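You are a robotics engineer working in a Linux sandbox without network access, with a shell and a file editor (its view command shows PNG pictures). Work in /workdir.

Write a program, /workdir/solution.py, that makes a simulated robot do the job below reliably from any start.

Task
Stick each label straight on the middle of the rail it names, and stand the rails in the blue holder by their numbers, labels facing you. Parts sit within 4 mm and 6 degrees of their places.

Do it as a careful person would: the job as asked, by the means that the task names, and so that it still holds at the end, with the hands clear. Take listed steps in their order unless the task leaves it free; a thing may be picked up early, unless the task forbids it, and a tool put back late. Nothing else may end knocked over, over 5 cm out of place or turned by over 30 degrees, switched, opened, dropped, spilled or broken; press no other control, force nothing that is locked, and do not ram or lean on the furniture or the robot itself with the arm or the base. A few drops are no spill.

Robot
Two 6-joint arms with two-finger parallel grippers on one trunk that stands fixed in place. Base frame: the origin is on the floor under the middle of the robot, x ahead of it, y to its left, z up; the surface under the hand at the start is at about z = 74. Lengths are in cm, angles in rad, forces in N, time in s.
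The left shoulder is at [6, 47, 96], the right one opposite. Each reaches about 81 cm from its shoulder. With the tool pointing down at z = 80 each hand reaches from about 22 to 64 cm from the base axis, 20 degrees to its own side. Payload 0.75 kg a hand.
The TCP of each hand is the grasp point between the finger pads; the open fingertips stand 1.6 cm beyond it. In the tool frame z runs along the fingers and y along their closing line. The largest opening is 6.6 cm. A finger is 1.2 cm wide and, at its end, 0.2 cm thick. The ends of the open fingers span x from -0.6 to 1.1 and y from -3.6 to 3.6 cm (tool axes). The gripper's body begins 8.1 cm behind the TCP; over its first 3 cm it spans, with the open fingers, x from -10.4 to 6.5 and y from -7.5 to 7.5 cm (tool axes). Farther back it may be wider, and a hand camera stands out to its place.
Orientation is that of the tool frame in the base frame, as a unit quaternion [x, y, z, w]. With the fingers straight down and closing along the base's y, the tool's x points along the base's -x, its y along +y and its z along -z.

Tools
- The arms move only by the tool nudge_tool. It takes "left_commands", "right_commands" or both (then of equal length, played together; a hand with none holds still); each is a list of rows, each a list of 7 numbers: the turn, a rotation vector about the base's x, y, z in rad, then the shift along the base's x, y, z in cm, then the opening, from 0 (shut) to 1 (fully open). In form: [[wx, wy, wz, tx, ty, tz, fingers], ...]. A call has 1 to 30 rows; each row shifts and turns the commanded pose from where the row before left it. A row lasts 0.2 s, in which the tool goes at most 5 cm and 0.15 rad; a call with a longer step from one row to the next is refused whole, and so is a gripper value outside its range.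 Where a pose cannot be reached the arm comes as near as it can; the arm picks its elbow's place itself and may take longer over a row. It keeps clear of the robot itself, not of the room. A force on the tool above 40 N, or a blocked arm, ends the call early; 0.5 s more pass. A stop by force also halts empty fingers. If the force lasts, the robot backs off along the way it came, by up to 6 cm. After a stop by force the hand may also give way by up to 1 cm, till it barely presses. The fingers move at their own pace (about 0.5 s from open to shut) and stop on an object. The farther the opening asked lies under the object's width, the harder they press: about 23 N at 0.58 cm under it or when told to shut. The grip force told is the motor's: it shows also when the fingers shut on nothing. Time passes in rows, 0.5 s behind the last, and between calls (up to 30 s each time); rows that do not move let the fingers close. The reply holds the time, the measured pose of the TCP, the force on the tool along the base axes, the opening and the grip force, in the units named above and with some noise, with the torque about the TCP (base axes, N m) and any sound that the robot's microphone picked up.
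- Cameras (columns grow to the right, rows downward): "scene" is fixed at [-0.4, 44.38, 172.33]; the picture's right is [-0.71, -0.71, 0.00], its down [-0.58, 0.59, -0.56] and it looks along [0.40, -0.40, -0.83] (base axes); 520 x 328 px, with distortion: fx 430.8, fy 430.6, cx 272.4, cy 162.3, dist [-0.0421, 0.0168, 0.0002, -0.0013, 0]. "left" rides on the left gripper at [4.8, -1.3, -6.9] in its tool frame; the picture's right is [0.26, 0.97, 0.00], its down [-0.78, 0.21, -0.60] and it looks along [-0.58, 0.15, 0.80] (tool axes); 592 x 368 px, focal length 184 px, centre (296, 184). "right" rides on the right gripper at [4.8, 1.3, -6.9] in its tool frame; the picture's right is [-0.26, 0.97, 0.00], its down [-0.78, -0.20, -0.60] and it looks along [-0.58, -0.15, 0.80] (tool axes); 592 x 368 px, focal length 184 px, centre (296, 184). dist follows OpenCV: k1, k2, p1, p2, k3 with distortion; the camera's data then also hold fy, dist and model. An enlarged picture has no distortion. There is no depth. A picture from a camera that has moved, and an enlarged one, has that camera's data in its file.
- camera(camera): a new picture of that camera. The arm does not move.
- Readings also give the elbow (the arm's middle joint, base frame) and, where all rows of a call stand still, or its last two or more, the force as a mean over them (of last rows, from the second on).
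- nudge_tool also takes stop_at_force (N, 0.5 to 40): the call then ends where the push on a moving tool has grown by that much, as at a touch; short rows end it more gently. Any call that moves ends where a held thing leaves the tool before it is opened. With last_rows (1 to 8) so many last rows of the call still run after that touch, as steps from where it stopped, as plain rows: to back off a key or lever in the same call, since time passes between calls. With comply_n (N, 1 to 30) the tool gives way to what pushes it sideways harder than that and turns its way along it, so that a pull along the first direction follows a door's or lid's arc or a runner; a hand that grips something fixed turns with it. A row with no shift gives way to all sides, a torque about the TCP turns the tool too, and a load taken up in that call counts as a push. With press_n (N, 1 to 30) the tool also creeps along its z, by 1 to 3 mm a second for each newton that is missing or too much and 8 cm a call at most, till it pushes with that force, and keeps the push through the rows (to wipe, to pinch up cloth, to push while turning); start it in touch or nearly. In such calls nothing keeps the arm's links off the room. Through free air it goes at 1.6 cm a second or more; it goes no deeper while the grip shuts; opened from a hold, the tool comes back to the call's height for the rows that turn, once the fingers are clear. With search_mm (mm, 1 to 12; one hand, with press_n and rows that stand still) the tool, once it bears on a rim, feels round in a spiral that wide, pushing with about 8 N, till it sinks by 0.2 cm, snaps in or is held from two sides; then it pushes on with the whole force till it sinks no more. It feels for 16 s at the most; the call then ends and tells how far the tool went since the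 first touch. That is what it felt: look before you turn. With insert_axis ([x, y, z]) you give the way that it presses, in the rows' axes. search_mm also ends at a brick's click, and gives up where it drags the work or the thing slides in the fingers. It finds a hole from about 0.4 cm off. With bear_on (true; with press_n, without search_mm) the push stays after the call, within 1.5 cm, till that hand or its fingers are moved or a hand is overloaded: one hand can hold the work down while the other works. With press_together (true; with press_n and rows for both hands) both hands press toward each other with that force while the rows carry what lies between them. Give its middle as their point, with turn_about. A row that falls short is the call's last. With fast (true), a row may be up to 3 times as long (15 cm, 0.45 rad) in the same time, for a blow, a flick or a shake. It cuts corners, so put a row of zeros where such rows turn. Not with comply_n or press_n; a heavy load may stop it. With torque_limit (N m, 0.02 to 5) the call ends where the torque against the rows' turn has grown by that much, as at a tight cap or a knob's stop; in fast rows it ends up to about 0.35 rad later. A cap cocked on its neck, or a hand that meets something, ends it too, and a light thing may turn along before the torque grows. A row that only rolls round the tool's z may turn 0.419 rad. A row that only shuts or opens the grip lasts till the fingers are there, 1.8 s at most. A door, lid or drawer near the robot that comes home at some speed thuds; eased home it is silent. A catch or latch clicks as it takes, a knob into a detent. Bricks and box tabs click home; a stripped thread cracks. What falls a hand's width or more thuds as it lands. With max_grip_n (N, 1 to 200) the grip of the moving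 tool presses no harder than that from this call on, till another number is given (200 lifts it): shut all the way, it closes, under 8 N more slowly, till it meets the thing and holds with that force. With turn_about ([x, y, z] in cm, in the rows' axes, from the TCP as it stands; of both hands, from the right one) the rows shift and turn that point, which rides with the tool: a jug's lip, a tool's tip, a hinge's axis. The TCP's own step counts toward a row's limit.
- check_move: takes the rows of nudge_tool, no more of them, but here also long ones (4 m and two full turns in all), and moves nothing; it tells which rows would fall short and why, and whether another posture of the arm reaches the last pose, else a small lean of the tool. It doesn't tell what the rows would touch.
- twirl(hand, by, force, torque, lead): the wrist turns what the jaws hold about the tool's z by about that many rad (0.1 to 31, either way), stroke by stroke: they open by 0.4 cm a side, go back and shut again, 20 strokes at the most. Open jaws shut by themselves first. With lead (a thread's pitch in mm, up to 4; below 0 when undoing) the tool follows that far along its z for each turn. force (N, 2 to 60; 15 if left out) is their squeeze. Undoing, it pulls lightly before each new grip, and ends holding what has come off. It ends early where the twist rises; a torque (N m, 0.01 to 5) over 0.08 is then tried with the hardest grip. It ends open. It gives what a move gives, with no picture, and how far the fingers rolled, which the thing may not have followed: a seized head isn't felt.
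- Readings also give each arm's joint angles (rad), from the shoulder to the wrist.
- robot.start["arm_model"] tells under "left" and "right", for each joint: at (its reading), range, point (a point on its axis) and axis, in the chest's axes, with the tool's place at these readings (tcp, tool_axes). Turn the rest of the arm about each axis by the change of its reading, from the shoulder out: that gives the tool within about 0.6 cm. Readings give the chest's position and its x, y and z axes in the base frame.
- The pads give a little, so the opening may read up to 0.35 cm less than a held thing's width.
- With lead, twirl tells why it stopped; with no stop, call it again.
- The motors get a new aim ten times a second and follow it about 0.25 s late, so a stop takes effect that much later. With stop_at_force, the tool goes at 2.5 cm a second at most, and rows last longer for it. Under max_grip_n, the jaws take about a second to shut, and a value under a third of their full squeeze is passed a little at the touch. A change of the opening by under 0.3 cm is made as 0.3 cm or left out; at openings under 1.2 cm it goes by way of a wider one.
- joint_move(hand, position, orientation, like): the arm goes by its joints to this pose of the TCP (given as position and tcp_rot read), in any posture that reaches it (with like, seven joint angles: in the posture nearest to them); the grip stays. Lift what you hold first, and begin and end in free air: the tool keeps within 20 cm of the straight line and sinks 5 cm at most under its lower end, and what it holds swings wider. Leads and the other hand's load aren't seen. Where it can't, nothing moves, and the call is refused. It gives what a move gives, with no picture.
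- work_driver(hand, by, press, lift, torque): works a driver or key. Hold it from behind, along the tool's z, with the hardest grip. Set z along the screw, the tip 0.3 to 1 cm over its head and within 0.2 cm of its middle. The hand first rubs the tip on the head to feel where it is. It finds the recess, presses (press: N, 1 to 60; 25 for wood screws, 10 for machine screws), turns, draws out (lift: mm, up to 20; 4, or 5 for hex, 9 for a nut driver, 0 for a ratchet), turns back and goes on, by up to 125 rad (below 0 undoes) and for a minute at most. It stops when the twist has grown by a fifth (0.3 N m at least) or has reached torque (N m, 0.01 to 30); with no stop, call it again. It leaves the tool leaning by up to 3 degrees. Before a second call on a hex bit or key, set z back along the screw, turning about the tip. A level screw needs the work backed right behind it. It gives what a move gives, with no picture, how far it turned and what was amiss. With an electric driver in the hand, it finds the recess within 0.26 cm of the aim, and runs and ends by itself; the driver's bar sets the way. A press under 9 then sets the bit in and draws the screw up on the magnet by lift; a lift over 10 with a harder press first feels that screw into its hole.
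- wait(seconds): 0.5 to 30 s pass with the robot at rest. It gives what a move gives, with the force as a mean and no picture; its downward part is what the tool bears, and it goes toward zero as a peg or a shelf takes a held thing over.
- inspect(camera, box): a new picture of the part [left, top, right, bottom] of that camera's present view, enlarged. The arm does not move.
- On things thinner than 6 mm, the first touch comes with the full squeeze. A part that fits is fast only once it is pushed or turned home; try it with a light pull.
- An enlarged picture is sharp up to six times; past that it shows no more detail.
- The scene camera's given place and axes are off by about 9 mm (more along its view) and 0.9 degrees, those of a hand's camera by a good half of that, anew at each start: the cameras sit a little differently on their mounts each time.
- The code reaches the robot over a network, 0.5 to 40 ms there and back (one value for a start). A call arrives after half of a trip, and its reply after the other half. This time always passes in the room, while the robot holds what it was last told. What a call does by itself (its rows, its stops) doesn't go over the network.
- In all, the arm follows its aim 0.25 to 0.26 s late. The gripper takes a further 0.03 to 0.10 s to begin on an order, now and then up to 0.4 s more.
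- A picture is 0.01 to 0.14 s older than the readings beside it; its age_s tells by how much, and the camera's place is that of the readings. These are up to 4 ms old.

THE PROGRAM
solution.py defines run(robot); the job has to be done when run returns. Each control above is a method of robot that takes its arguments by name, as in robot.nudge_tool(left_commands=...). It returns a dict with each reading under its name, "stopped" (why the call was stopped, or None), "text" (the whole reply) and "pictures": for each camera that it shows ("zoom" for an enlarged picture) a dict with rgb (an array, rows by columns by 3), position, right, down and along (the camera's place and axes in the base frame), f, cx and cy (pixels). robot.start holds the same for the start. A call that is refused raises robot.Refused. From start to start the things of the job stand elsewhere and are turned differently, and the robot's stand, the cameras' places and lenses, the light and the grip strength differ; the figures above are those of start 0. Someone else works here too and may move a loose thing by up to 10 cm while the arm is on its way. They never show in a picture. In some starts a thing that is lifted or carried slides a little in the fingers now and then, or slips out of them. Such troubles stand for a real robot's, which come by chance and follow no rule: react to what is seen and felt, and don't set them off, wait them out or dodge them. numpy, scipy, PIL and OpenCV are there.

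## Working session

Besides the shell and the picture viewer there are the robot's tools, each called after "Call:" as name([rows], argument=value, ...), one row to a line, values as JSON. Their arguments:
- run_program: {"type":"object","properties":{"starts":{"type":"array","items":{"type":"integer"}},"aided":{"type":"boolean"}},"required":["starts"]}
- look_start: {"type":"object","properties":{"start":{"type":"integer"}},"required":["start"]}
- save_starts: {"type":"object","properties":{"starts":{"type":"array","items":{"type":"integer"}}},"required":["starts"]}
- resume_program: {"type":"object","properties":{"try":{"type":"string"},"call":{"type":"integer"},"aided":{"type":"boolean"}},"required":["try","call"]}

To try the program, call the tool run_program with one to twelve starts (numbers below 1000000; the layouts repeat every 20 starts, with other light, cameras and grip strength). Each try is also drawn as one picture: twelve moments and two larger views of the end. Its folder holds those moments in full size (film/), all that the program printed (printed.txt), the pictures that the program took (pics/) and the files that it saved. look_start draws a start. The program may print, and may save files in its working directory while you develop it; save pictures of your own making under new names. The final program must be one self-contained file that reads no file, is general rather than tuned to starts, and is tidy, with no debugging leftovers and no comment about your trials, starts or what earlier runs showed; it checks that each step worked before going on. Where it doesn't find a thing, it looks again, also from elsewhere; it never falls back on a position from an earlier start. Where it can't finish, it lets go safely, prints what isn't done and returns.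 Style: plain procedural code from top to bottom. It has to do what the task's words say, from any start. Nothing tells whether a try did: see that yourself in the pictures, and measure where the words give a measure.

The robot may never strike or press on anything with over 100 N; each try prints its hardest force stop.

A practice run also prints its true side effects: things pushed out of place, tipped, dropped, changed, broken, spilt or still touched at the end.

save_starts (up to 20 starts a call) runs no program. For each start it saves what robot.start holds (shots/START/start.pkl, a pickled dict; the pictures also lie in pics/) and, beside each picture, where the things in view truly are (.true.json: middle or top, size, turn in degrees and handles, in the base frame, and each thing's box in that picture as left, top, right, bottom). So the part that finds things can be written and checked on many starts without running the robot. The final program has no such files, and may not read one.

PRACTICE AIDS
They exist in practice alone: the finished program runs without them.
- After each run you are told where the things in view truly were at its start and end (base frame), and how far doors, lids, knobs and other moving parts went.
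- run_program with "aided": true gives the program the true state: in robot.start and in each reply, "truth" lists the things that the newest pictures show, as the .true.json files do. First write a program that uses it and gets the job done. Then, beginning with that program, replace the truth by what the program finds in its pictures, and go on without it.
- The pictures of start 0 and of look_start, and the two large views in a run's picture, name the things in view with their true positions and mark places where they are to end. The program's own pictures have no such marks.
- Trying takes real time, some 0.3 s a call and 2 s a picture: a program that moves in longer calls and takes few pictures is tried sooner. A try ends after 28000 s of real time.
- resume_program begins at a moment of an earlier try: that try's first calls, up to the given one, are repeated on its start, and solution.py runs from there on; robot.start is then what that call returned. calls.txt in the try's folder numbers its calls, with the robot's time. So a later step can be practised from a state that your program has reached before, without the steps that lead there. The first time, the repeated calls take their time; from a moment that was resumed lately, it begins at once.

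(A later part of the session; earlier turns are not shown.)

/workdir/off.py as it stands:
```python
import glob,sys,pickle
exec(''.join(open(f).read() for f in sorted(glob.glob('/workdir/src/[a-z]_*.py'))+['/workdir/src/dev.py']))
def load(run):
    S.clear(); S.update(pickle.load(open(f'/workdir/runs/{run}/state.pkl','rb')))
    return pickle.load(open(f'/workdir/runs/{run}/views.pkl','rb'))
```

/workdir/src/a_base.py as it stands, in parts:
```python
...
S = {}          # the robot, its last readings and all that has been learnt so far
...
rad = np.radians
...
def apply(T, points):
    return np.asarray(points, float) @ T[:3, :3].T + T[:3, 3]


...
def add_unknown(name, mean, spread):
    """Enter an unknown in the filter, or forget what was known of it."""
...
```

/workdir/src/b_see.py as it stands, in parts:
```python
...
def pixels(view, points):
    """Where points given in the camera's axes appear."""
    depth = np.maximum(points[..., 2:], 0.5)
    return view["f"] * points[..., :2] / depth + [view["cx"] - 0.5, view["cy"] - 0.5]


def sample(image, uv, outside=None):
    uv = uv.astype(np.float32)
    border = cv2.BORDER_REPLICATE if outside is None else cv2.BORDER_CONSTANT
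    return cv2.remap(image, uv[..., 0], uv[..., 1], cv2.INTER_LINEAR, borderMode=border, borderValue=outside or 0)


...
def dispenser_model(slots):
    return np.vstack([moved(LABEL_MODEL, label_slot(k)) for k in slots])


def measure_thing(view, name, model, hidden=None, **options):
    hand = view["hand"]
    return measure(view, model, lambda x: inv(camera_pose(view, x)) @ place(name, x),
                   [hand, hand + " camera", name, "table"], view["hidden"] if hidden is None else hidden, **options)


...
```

Call:
run_program(starts=[30,31,32,33,34,35,36,37,38,39], aided=true)

```text
start 30: the program ran to its end; ended at 37 s after 36 calls; force stops 0; side effects: none; picture: runs/018_start30/film.png
truly, at the start (base frame, cm): walnut rail middle [33.3, 7.4, 74.9], turned -88.0 degrees; walnut rail label middle [29.7, -48.0, 81.6], turned -103.0 degrees; white rail middle [43.6, 34.0, 74.9], turned 35.0 degrees; white rail label middle [32.5, -36.3, 81.6], turned -103.0 degrees; oak rail middle [25.0, 15.9, 74.9], turned -90.0 degrees; oak rail label middle [28.3, -53.9, 81.6], turned -103.0 degrees; grey rail middle [27.4, -16.8, 74.9], turned 104.0 degrees; grey rail label middle [31.1, -42.2, 81.6], turned -103.0 degrees; labelling leaflet middle [63.3, -12.8, 87.3], turned -102.0 degrees; ribbon box middle [75.0, 29.0, 76.5], turned -100.0 degrees
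truly, at the end (base frame, cm): walnut rail middle [33.3, 7.4, 74.9], turned -88.0 degrees; walnut rail label middle [29.7, -48.0, 81.6], turned -103.0 degrees; white rail middle [43.6, 34.0, 74.9], turned 35.0 degrees; white rail label middle [32.5, -36.3, 81.6], turned -103.0 degrees; oak rail middle [25.0, 15.9, 74.9], turned -90.0 degrees; oak rail label middle [28.3, -53.9, 81.6], turned -103.0 degrees; grey rail middle [27.4, -16.8, 74.9], turned 104.0 degrees; grey rail label middle [31.1, -42.2, 81.6], turned -103.0 degrees; part label dispenser middle [34.4, -46.1, 77.7], turned -103.0 degrees

start 31: the program ran to its end; ended at 37 s after 36 calls; force stops 0; side effects: none; picture: runs/018_start31/film.png
truly, at the start (base frame, cm): walnut rail middle [32.3, -9.0, 74.9], turned -81.0 degrees; walnut rail label middle [31.0, -59.2, 81.6], turned -56.0 degrees; white rail middle [43.7, 18.5, 74.9], turned -44.0 degrees; white rail label middle [24.4, -49.3, 81.6], turned -56.0 degrees; oak rail middle [34.2, 1.4, 74.9], turned -100.0 degrees; oak rail label middle [34.4, -64.2, 81.6], turned -56.0 degrees; grey rail middle [27.2, -31.7, 74.9], turned -27.0 degrees; grey rail label middle [27.7, -54.3, 81.6], turned -56.0 degrees; part label dispenser middle [32.8, -54.4, 77.7], turned -56.0 degrees; labelling leaflet middle [69.2, -27.3, 87.3], turned -87.0 degrees
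truly, at the end (base frame, cm): walnut rail middle [32.3, -9.0, 74.9], turned -81.0 degrees; walnut rail label middle [31.0, -59.2, 81.6], turned -56.0 degrees; white rail middle [43.7, 18.5, 74.9], turned -44.0 degrees; white rail label middle [24.4, -49.3, 81.6], turned -56.0 degrees; oak rail middle [34.2, 1.4, 74.9], turned -100.0 degrees; oak rail label middle [34.4, -64.2, 81.6], turned -56.0 degrees; grey rail middle [27.2, -31.7, 74.9], turned -27.0 degrees; grey rail label middle [27.7, -54.3, 81.6], turned -56.0 degrees; part label dispenser middle [32.8, -54.4, 77.7], turned -56.0 degrees

start 32: the program ran to its end; ended at 37 s after 36 calls; force stops 0; side effects: none; picture: runs/018_start32/film.png
truly, at the start (base frame, cm): walnut rail middle [32.8, 8.7, 74.9], turned -90.0 degrees; walnut rail label middle [45.3, -49.6, 81.6], turned -104.0 degrees; white rail middle [33.0, 30.7, 74.9], turned -104.0 degrees; white rail label middle [48.3, -38.0, 81.6], turned -104.0 degrees; oak rail middle [40.4, 16.7, 74.9], turned -93.0 degrees; oak rail label middle [43.8, -55.4, 81.6], turned -104.0 degrees; grey rail middle [26.6, -9.1, 74.9], turned 176.0 degrees; grey rail label middle [46.8, -43.8, 81.6], turned -104.0 degrees; labelling leaflet middle [70.6, -9.2, 87.3], turned -107.0 degrees
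truly, at the end (base frame, cm): walnut rail middle [32.8, 8.7, 74.9], turned -90.0 degrees; walnut rail label middle [45.3, -49.6, 81.6], turned -104.0 degrees; white rail middle [33.0, 30.7, 74.9], turned -104.0 degrees; white rail label middle [48.3, -38.0, 81.6], turned -104.0 degrees; oak rail middle [40.4, 16.7, 74.9], turned -93.0 degrees; oak rail label middle [43.8, -55.4, 81.6], turned -104.0 degrees; grey rail middle [26.6, -9.1, 74.9], turned 176.0 degrees; grey rail label middle [46.8, -43.8, 81.6], turned -104.0 degrees; part label dispenser middle [50.1, -47.8, 77.7], turned -104.0 degrees

start 33: the program ran to its end; ended at 37 s after 36 calls; force stops 0; side effects: none; picture: runs/018_start33/film.png
truly, at the start (base frame, cm): walnut rail middle [45.9, 2.1, 74.9], turned -90.0 degrees; walnut rail label middle [49.5, -55.0, 81.6], turned -70.0 degrees; white rail middle [57.2, 26.5, 74.9], turned -118.0 degrees; white rail label middle [45.3, -43.7, 81.6], turned -70.0 degrees; oak rail middle [34.2, 14.2, 74.9], turned 77.0 degrees; oak rail label middle [51.5, -60.6, 81.6], turned -70.0 degrees; grey rail middle [39.1, -6.4, 74.9], turned -85.0 degrees; grey rail label middle [47.4, -49.4, 81.6], turned -70.0 degrees; labelling leaflet middle [74.7, -9.7, 87.3], turned -85.0 degrees
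truly, at the end (base frame, cm): walnut rail middle [45.9, 2.1, 74.9], turned -90.0 degrees; walnut rail label middle [49.5, -55.0, 81.6], turned -70.0 degrees; white rail middle [57.2, 26.5, 74.9], turned -118.0 degrees; white rail label middle [45.3, -43.7, 81.6], turned -70.0 degrees; oak rail middle [34.2, 14.2, 74.9], turned 77.0 degrees; oak rail label middle [51.5, -60.6, 81.6], turned -70.0 degrees; grey rail middle [39.1, -6.4, 74.9], turned -85.0 degrees; grey rail label middle [47.4, -49.4, 81.6], turned -70.0 degrees; part label dispenser middle [52.3, -50.8, 77.7], turned -70.0 degrees

start 34: the program ran to its end; ended at 37 s after 36 calls; force stops 0; side effects: none; picture: runs/018_start34/film.png
truly, at the start (base frame, cm): walnut rail middle [44.1, 8.3, 74.9], turned -80.0 degrees; walnut rail label middle [39.3, -44.9, 81.6], turned -71.0 degrees; white rail middle [42.2, 33.6, 74.9], turned -24.0 degrees; white rail label middle [35.5, -33.5, 81.6], turned -71.0 degrees; oak rail middle [43.0, 17.5, 74.9], turned -90.0 degrees; oak rail label middle [41.3, -50.6, 81.6], turned -71.0 degrees; grey rail middle [39.6, -8.6, 74.9], turned -134.0 degrees; grey rail label middle [37.4, -39.2, 81.6], turned -71.0 degrees; part label dispenser middle [42.3, -40.7, 77.7], turned -71.0 degrees
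truly, at the end (base frame, cm): walnut rail middle [44.1, 8.3, 74.9], turned -80.0 degrees; walnut rail label middle [39.3, -44.9, 81.6], turned -71.0 degrees; white rail middle [42.2, 33.6, 74.9], turned -24.0 degrees; white rail label middle [35.5, -33.5, 81.6], turned -71.0 degrees; oak rail middle [43.0, 17.5, 74.9], turned -90.0 degrees; oak rail label middle [41.3, -50.6, 81.6], turned -71.0 degrees; grey rail middle [39.6, -8.6, 74.9], turned -134.0 degrees; grey rail label middle [37.4, -39.2, 81.6], turned -71.0 degrees; part label dispenser middle [42.3, -40.7, 77.7], turned -71.0 degrees

start 35: the program ran to its end; ended at 37 s after 36 calls; force stops 0; side effects: none; picture: runs/018_start35/film.png
truly, at the start (base frame, cm): walnut rail middle [38.2, 10.9, 74.9], turned -69.0 degrees; walnut rail label middle [53.5, -46.1, 81.6], turned -85.0 degrees; white rail middle [52.8, 35.5, 74.9], turned -64.0 degrees; white rail label middle [52.4, -34.1, 81.6], turned -85.0 degrees; oak rail middle [46.0, 22.5, 74.9], turned -88.0 degrees; oak rail label middle [54.0, -52.0, 81.6], turned -85.0 degrees; grey rail middle [35.9, -14.4, 74.9], turned 74.0 degrees; grey rail label middle [52.9, -40.1, 81.6], turned -85.0 degrees; labelling leaflet middle [73.0, 2.5, 87.3], turned -94.0 degrees
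truly, at the end (base frame, cm): walnut rail middle [38.2, 10.9, 74.9], turned -69.0 degrees; walnut rail label middle [53.5, -46.1, 81.6], turned -85.0 degrees; white rail middle [52.8, 35.5, 74.9], turned -64.0 degrees; white rail label middle [52.4, -34.1, 81.6], turned -85.0 degrees; oak rail middle [46.0, 22.5, 74.9], turned -88.0 degrees; oak rail label middle [54.0, -52.0, 81.6], turned -85.0 degrees; grey rail middle [35.9, -14.4, 74.9], turned 74.0 degrees; grey rail label middle [52.9, -40.1, 81.6], turned -85.0 degrees; part label dispenser middle [57.3, -42.7, 77.7], turned -85.0 degrees

start 36: the program ran to its end; ended at 37 s after 36 calls; force stops 0; side effects: none; picture: runs/018_start36/film.png
truly, at the start (base frame, cm): walnut rail middle [58.4, 13.7, 74.9], turned -86.0 degrees; walnut rail label middle [34.3, -45.8, 81.6], turned -82.0 degrees; white rail middle [37.7, 34.9, 74.9], turned -89.0 degrees; white rail label middle [32.6, -34.0, 81.6], turned -82.0 degrees; oak rail middle [33.9, 13.0, 74.9], turned -98.0 degrees; oak rail label middle [35.2, -51.8, 81.6], turned -82.0 degrees; grey rail middle [34.7, -19.8, 74.9], turned -96.0 degrees; grey rail label middle [33.5, -39.9, 81.6], turned -82.0 degrees; labelling leaflet middle [67.3, -20.5, 87.3], turned -73.0 degrees; part label dispenser middle [38.0, -42.3, 77.7], turned -82.0 degrees
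truly, at the end (base frame, cm): walnut rail middle [58.4, 13.7, 74.9], turned -86.0 degrees; walnut rail label middle [34.3, -45.8, 81.6], turned -82.0 degrees; white rail middle [37.7, 34.9, 74.9], turned -89.0 degrees; white rail label middle [32.6, -34.0, 81.6], turned -82.0 degrees; oak rail middle [33.9, 13.0, 74.9], turned -98.0 degrees; oak rail label middle [35.2, -51.8, 81.6], turned -82.0 degrees; grey rail middle [34.7, -19.8, 74.9], turned -96.0 degrees; grey rail label middle [33.5, -39.9, 81.6], turned -82.0 degrees; part label dispenser middle [38.0, -42.3, 77.7], turned -82.0 degrees

start 37: the program ran to its end; ended at 38 s after 36 calls; force stops 0; side effects: none; picture: runs/018_start37/film.png
truly, at the start (base frame, cm): walnut rail middle [44.0, -0.3, 74.9], turned -93.0 degrees; walnut rail label middle [43.3, -61.5, 81.6], turned -107.0 degrees; white rail middle [48.3, 25.1, 74.9], turned 67.0 degrees; white rail label middle [46.9, -50.1, 81.6], turned -107.0 degrees; oak rail middle [37.7, 7.9, 74.9], turned -87.0 degrees; oak rail label middle [41.6, -67.3, 81.6], turned -107.0 degrees; grey rail middle [34.4, -21.7, 74.9], turned 1.0 degrees; grey rail label middle [45.1, -55.8, 81.6], turned -107.0 degrees; labelling leaflet middle [68.9, -11.1, 87.3], turned -88.0 degrees
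truly, at the end (base frame, cm): walnut rail middle [44.0, -0.3, 74.9], turned -93.0 degrees; walnut rail label middle [43.3, -61.5, 81.6], turned -107.0 degrees; white rail middle [48.3, 25.1, 74.9], turned 67.0 degrees; white rail label middle [46.9, -50.1, 81.6], turned -107.0 degrees; oak rail middle [37.7, 7.9, 74.9], turned -87.0 degrees; oak rail label middle [41.6, -67.3, 81.6], turned -107.0 degrees; grey rail middle [34.4, -21.7, 74.9], turned 1.0 degrees; grey rail label middle [45.1, -55.8, 81.6], turned -107.0 degrees; part label dispenser middle [48.2, -59.9, 77.7], turned -107.0 degrees

start 38: the program ran to its end; ended at 37 s after 36 calls; force stops 0; side effects: none; picture: runs/018_start38/film.png
truly, at the start (base frame, cm): walnut rail middle [36.2, -4.8, 74.9], turned 113.0 degrees; walnut rail label middle [43.7, -56.1, 81.6], turned -97.0 degrees; white rail middle [47.0, 19.1, 74.9], turned -73.0 degrees; white rail label middle [45.2, -44.2, 81.6], turned -97.0 degrees; oak rail middle [37.7, 7.7, 74.9], turned -89.0 degrees; oak rail label middle [43.0, -62.0, 81.6], turned -97.0 degrees; grey rail middle [31.3, -24.4, 74.9], turned 103.0 degrees; grey rail label middle [44.5, -50.1, 81.6], turned -97.0 degrees
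truly, at the end (base frame, cm): walnut rail middle [36.2, -4.8, 74.9], turned 113.0 degrees; walnut rail label middle [43.7, -56.1, 81.6], turned -97.0 degrees; white rail middle [47.0, 19.1, 74.9], turned -73.0 degrees; white rail label middle [45.2, -44.2, 81.6], turned -97.0 degrees; oak rail middle [37.7, 7.7, 74.9], turned -89.0 degrees; oak rail label middle [43.0, -62.0, 81.6], turned -97.0 degrees; grey rail middle [31.3, -24.4, 74.9], turned 103.0 degrees; grey rail label middle [44.5, -50.1, 81.6], turned -97.0 degrees; part label dispenser middle [48.2, -53.6, 77.7], turned -97.0 degrees

start 39: the program ran to its end; ended at 38 s after 36 calls; force stops 0; side effects: none; picture: runs/018_start39/film.png
truly, at the start (base frame, cm): walnut rail middle [42.5, -0.7, 74.9], turned -94.0 degrees; walnut rail label middle [37.7, -57.9, 81.6], turned -65.0 degrees; white rail middle [45.5, 21.4, 74.9], turned 103.0 degrees; white rail label middle [32.6, -47.0, 81.6], turned -65.0 degrees; oak rail middle [38.1, 10.3, 74.9], turned -79.0 degrees; oak rail label middle [40.2, -63.3, 81.6], turned -65.0 degrees; grey rail middle [34.2, -15.5, 74.9], turned -130.0 degrees; grey rail label middle [35.1, -52.4, 81.6], turned -65.0 degrees
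truly, at the end (base frame, cm): walnut rail middle [42.5, -0.7, 74.9], turned -94.0 degrees; walnut rail label middle [37.7, -57.9, 81.6], turned -65.0 degrees; white rail middle [45.5, 21.4, 74.9], turned 103.0 degrees; white rail label middle [32.6, -47.0, 81.6], turned -65.0 degrees; oak rail middle [38.1, 10.3, 74.9], turned -79.0 degrees; oak rail label middle [40.2, -63.3, 81.6], turned -65.0 degrees; grey rail middle [34.2, -15.5, 74.9], turned -130.0 degrees; grey rail label middle [35.1, -52.4, 81.6], turned -65.0 degrees; part label dispenser middle [40.2, -53.4, 77.7], turned -65.0 degrees
```

```bash
cd /workdir; nproc; time python3 an12.py
```

```text
2
20 l [122. 126. 107.] [0.13 0.09] wal[-0.37  0.25 -0.13] whi[ 0.7   0.   -0.09] oak[ 0.13  0.59 -0.04] gre[-0.02 -0.05 -0.12]
20 r [103. 110.  98.] [0.05 0.09] wal[-0.31  0.21 -0.14] whi[ 0.65  0.03 -0.09] oak[ 0.15  0.53 -0.07] gre[ 0.05 -0.07 -0.1 ]
21 l [107. 118. 102.] [0.05 0.12] wal[-0.39  0.26 -0.14] whi[ 0.67 -0.01 -0.11] oak[ 0.03  0.6  -0.05] gre[-0.23 -0.01 -0.09]
21 r [93. 98. 82.] [0.12 0.11] wal[-0.39  0.24 -0.15] whi[ 0.73  0.01 -0.1 ] oak[ 0.08  0.58 -0.07] gre[-0.17 -0.04 -0.1 ]
22 l [131. 139. 113.] [0.14 0.13] wal[-0.51  0.3  -0.13] whi[ 0.56  0.01 -0.1 ] oak[ 0.05  0.57 -0.06] gre[-0.14 -0.02 -0.1 ]
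22 r [114. 119.  98.] [0.15 0.11] wal[-0.41  0.21 -0.14] whi[ 0.64  0.   -0.09] oak[ 0.04  0.58 -0.06] gre[-0.13 -0.05 -0.1 ]
23 l [128. 134. 117.] [0.09 0.09] wal[-0.45  0.25 -0.15] whi[ 0.61 -0.02 -0.09] oak[ 0.03  0.59 -0.04] gre[-0.14 -0.04 -0.1 ]
23 r [109.5 109.   88. ] [0.21 0.1 ] wal[-0.43  0.25 -0.14] whi[ 0.67  0.   -0.09] oak[ 0.21  0.53 -0.07] gre[ 0.02 -0.08 -0.12]
24 l [107. 118. 103.] [0.04 0.11] wal[-0.51  0.25 -0.12] whi[ 0.54  0.02 -0.09] oak[ 0.02  0.62 -0.05] gre[-0.18 -0.04 -0.1 ]
24 r [106. 112.  95.] [0.11 0.11] wal[-0.34  0.18 -0.14] gre[-0.07 -0.06 -0.09]
25 l [140. 146. 130.] [0.07 0.08] wal[-0.52  0.28 -0.14] whi[ 0.57  0.03 -0.09] oak[-0.13  0.62 -0.06] gre[-0.16 -0.02 -0.1 ]
25 r [107. 116. 103.] [0.04 0.1 ] wal[-0.41  0.23 -0.15] whi[ 0.64  0.02 -0.1 ] oak[-0.06  0.62 -0.08] gre[-0.1  -0.04 -0.1 ]
26 l [111. 117.  99.] [0.11 0.11] wal[-0.49  0.22 -0.14] whi[ 0.61  0.   -0.09] oak[ 0.09  0.57 -0.05] gre[-0.18 -0.   -0.09]
26 r [82. 91. 78.] [0.05 0.12] wal[-0.37  0.21 -0.12] whi[ 0.66  0.01 -0.1 ] oak[ 0.13  0.55 -0.07] gre[-0.05 -0.05 -0.11]
27 l [108. 119. 103.] [0.05 0.12] wal[-0.35  0.2  -0.13] whi[ 0.54  0.01 -0.1 ] oak[ 0.07  0.56 -0.06] gre[-0.13 -0.03 -0.1 ]
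27 r [109. 114.  95.] [0.13 0.11] wal[-0.42  0.25 -0.13] whi[ 0.56  0.01 -0.1 ] oak[ 0.06  0.58 -0.06] gre[-0.11 -0.05 -0.1 ]
28 l [106. 108.  92.] [0.14 0.09] wal[-0.36  0.24 -0.14] whi[ 0.73 -0.01 -0.1 ] oak[ 0.16  0.61 -0.04] gre[-0.16 -0.04 -0.1 ]
28 r [102. 109.  96.] [0.06 0.09] wal[-0.34  0.29 -0.13] whi[ 0.75  0.04 -0.1 ] oak[ 0.22  0.57 -0.08] gre[-0.11 -0.04 -0.1 ]
29 l [107. 119. 110.] [-0.03  0.09] wal[-0.44  0.22 -0.11] whi[ 0.6   0.02 -0.1 ] oak[ 0.01  0.6  -0.04] gre[-0.14 -0.02 -0.1 ]
29 r [85.5 89.  78. ] [0.09 0.08] wal[-0.4   0.25 -0.14] whi[ 0.64  0.03 -0.1 ] oak[ 0.07  0.6  -0.07] gre[-0.12 -0.05 -0.1 ]
30 l [134. 143. 120.] [0.11 0.12] wal[-0.58  0.28 -0.14] whi[ 0.52 -0.02 -0.1 ] oak[-0.06  0.62 -0.03] gre[-0.21 -0.02 -0.09]
30 r [106.5 115.5  98. ] [0.08 0.12] wal[-0.39  0.22 -0.13] whi[ 0.68  0.02 -0.1 ] oak[ 0.13  0.51 -0.09] gre[-0.1  -0.04 -0.1 ]
31 l [113. 121. 102.] [0.1  0.12] wal[-0.6   0.27 -0.15] whi[ 0.53  0.01 -0.1 ] oak[-0.02  0.59 -0.04] gre[-0.19 -0.05 -0.1 ]
31 r [104. 111.  94.] [0.1  0.11] wal[-0.45  0.24 -0.14] whi[ 0.58  0.01 -0.09] oak[ 0.08  0.58 -0.06] gre[-0.17 -0.05 -0.1 ]
32 l [117. 126. 109.] [0.07 0.11] wal[-0.49  0.25 -0.12] whi[ 0.52  0.   -0.1 ] oak[ 0.03  0.59 -0.06] gre[-0.18 -0.05 -0.11]
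32 r [ 94. 101.  88.] [0.06 0.1 ] wal[-0.45  0.24 -0.16] whi[ 0.57  0.04 -0.1 ] oak[ 0.09  0.56 -0.06] gre[-0.12 -0.05 -0.11]
33 l [110. 109.  90.] [0.19 0.09] wal[-0.45  0.24 -0.11] whi[ 0.55  0.02 -0.1 ] oak[-0.04  0.62 -0.05] gre[-0.07 -0.05 -0.11]
33 r [130.5 138.5 117.5] [0.1  0.11] wal[-0.38  0.22 -0.14] whi[ 0.62 -0.03 -0.09] oak[ 0.08  0.56 -0.07] gre[-0.03 -0.04 -0.1 ]
34 l [119. 126. 108.] [0.09 0.1 ] wal[-0.41  0.26 -0.13] whi[ 0.53  0.03 -0.1 ] oak[ 0.06  0.6  -0.06] gre[-0.07 -0.04 -0.1 ]
34 r [86. 90. 78.] [0.09 0.09] wal[-0.43  0.23 -0.14] whi[ 0.59  0.03 -0.1 ] oak[ 0.07  0.61 -0.07] gre[-0.05 -0.05 -0.11]
35 l [94. 94. 80.] [0.15 0.08] wal[-0.46  0.27 -0.16] whi[ 0.61  0.01 -0.1 ] oak[ 0.1   0.58 -0.05] gre[-0.07 -0.04 -0.11]
35 r [ 94. 104.  96.] [-0.02  0.09] wal[-0.47  0.24 -0.14] whi[ 0.65  0.03 -0.1 ] oak[ 0.12  0.6  -0.06] gre[-0.07 -0.05 -0.11]
36 l [122. 134. 119.] [0.02 0.1 ] wal[-0.51  0.27 -0.15] whi[ 0.58  0.01 -0.1 ] oak[-0.04  0.64 -0.04] gre[-0.08 -0.05 -0.11]
36 r [93. 98. 87.] [0.06 0.08] wal[-0.45  0.28 -0.13] whi[ 0.72  0.01 -0.09] oak[ 0.13  0.6  -0.05] gre[ 0.08 -0.09 -0.11]
37 l [128. 128. 102.] [0.22 0.11] wal[-0.5   0.27 -0.13] whi[ 0.54  0.01 -0.1 ] oak[ 0.01  0.6  -0.04] gre[-0.09 -0.04 -0.1 ]
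37 r [105. 111.  92.] [0.13 0.12] wal[-0.4   0.26 -0.14] whi[ 0.62  0.02 -0.09] oak[ 0.1   0.57 -0.05] gre[-0.04 -0.05 -0.11]
38 l [104.  116.  100.5] [0.03 0.12] wal[-0.47  0.27 -0.13] whi[ 0.55  0.   -0.09] oak[ 0.04  0.61 -0.05] gre[-0.03 -0.03 -0.1 ]
38 r [101. 102.  86.] [0.15 0.09] wal[-0.48  0.27 -0.14] whi[ 0.64  0.03 -0.1 ] oak[ 0.06  0.62 -0.06]
39 l [115. 121. 109.] [0.05 0.08] wal[-0.52  0.29 -0.14] whi[ 0.51  0.04 -0.09] oak[-0.04  0.64 -0.05] gre[-0.06 -0.06 -0.1 ]
39 r [109. 120. 108.] [0.01 0.1 ] wal[-0.44  0.25 -0.14] whi[ 0.61  0.03 -0.09] oak[ 0.05  0.61 -0.06] gre[-0.   -0.09 -0.11]
real	0m15.050s
user	0m13.432s
sys	0m0.195s
```

```bash
cd /workdir; cat > an13.py <<'EOF'
from off import *
ims=[]
for run,vn in (('017_start25','right0'),('017_start20','right3')):
    V=load(run); TR=S['TR']; v=V[vn]
    c=np.array([TR[n+' rail label']['centre'] for n in('white','grey','walnut','oak')]); m=c.mean(0); add_unknown('dispenser',[m[0],m[1],rad(TR['oak rail label']['yaw'])],[.1,.1,.01])
    v['light']=cv2.GaussianBlur(v['rgb'].astype(np.float32),(0,0),.7)+12
    f=measure_thing(v,'dispenser',dispenser_model(range(4))); print(f['ok'],f['share'])
    a,b=np.meshgrid(np.arange(-15,15,1/25),np.arange(11,-5,-1/25)); im=sample(v['rgb'],pixels(v,apply(f['pose'],np.stack([a,b,0*a],-1))))[...,::-1].copy()
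    for i in range(-15,15):
        for j in range(-5,11): cv2.circle(im,((i+15)*25,(11-j)*25),2 if i%5==0 and j%5==0 else 1,(0,0,255),-1)
    ims.append(im)
cv2.imwrite('v/m2.png',np.hstack(ims))
EOF
python3 an13.py; python3 - <<'EOF'
import pickle
d=pickle.load(open('/workdir/cal17.pkl','rb')); print(type(d), list(d)[:60] if isinstance(d,dict) else len(d))
EOF
sed -n 1,40p an9.py
```

```text
True 0.8962264150943396
True 0.9433962264150944
<class 'dict'> ['f_right_1', 'f_right_0.7', 'f_right_0.45', 'f_right_0.2', 'f_right_0', 'k_right_0', 'k_right_1', 'k_right_2', 'k_right_3', 'k_right_4', 'k_right_5', 'k_right_6', 'k_right_7', 'k_right_8', 'k_right_9', 'k_right_10', 'k_right_11', 'k_right_12', 'k_right_13', 'k_right_14', 'k_right_15', 'k_right_16', 'k_right_17', 'k_right_18', 'k_right_19', 'k_right_20', 'k_right_21', 'k_right_22', 'k_right_23', 'k_right_24']
from lib0 import *
exec(open('vis0.py').read())
from scipy.optimize import least_squares
P=pickle.load(open('cal17.pkl','rb'))
def model(x):
    X,Y,yaw,zt,a,b,c,d,pitch,A,B,zb,w,z0,z1=x
    def ol(C,s,ns,sides=range(4)):
        C=np.array(C,float); out=[]
        for k in sides:
            p,q=C[k],C[(k+1)%4]; t=unit(q-p); n=C.mean(0)-p; n=unit(n-(n@t)*t)
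            out+=[np.r_[p+(q-p)*u,t,n,s] for u in np.linspace(.1,.9,ns[k%2])]
        return np.array(out)
    M=[ol(rect(-a,a,-b,b,zt),0,(40,6)),ol(rect(-A,A,-B,B,zb),0,(40,8),(0,1,3))]
    for k in range(4):
        m=(k-1.5)*pitch; M+=[ol(rect(m-c,m+c,-d,d,zt),-1,(10,4)),ol([(m-w,-b,z0),(m+w,-b,z0),(m+w,-b,z1),(m-w,-b,z1)],1,(5,5))]
    return np.vstack(M),frame(Rz(yaw-np.pi/2),(X,Y,74))
x=np.array([46.9,-23.05,0,5,14.65,1.95,3,1.15,7.1,16.7,3.2,.5,1.3,1.4,4]); pics=[p for n,p in P.items() if n[0]=='k' or n[-2:]=='_1']
for rad in(5,4,3,2,2,2):
    M,T=model(x); E=[find_edges(p,M,T,rad,p['hide']) for p in pics]
    def res(z):
        M,T=model(z[:15]); return np.r_[np.concatenate([((pix(p,app(T,M[:,:3]+z[15+3*i:18+3*i]))-e[0])*e[1]).sum(1)*e[2] for i,(p,e) in enumerate(zip(pics,E))]),z[15:]*20]
    r=least_squares(res,np.r_[x,np.zeros(3*len(pics))],loss='cauchy',f_scale=rad/6,max_nfev=8); x=r.x[:15]; print(x)
M,T=model(x); order=np.argsort([-e[2].sum() for e in E]); ims=[]
for i in [order[0],len(pics)*0]:
    p=pics[i]; u=pix(p,app(T,[(0,0,3)]))[0]; im=draw(p,M,T,k=3); a=int(np.clip(u[0]*3-400,0,592*3-800)); b=int(np.clip(u[1]*3-250,0,368*3-500)); ims.append(im[b:b+500,a:a+800])
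cv2.imwrite('v/m1.png',np.clip(np.hstack(ims)*1.5,0,255).astype(np.uint8))
```

View /workdir/v/m2.png

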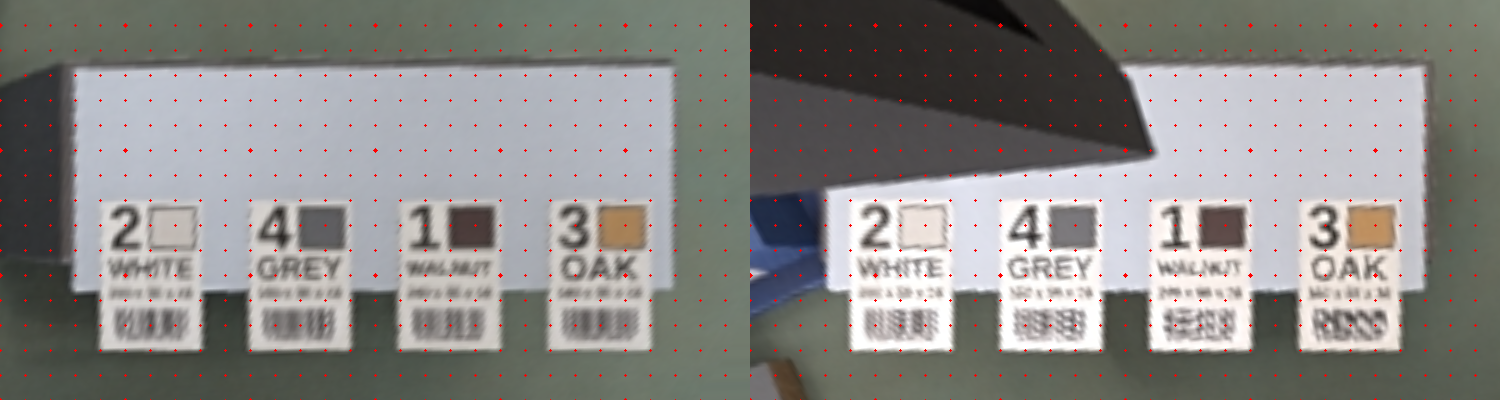

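```bash
cd /workdir; timeout 500 python3 an9.py | tail -2
```

```text
[ 46.991 -23.087   0.003   4.813  14.729   1.995   3.112   1.208   7.172  17.13    3.266   0.784   1.538   1.114   3.958]
[ 46.984 -23.084   0.003   4.82   14.733   1.988   3.114   1.216   7.17   17.206   3.298   0.911   1.54    1.124   3.972]
```

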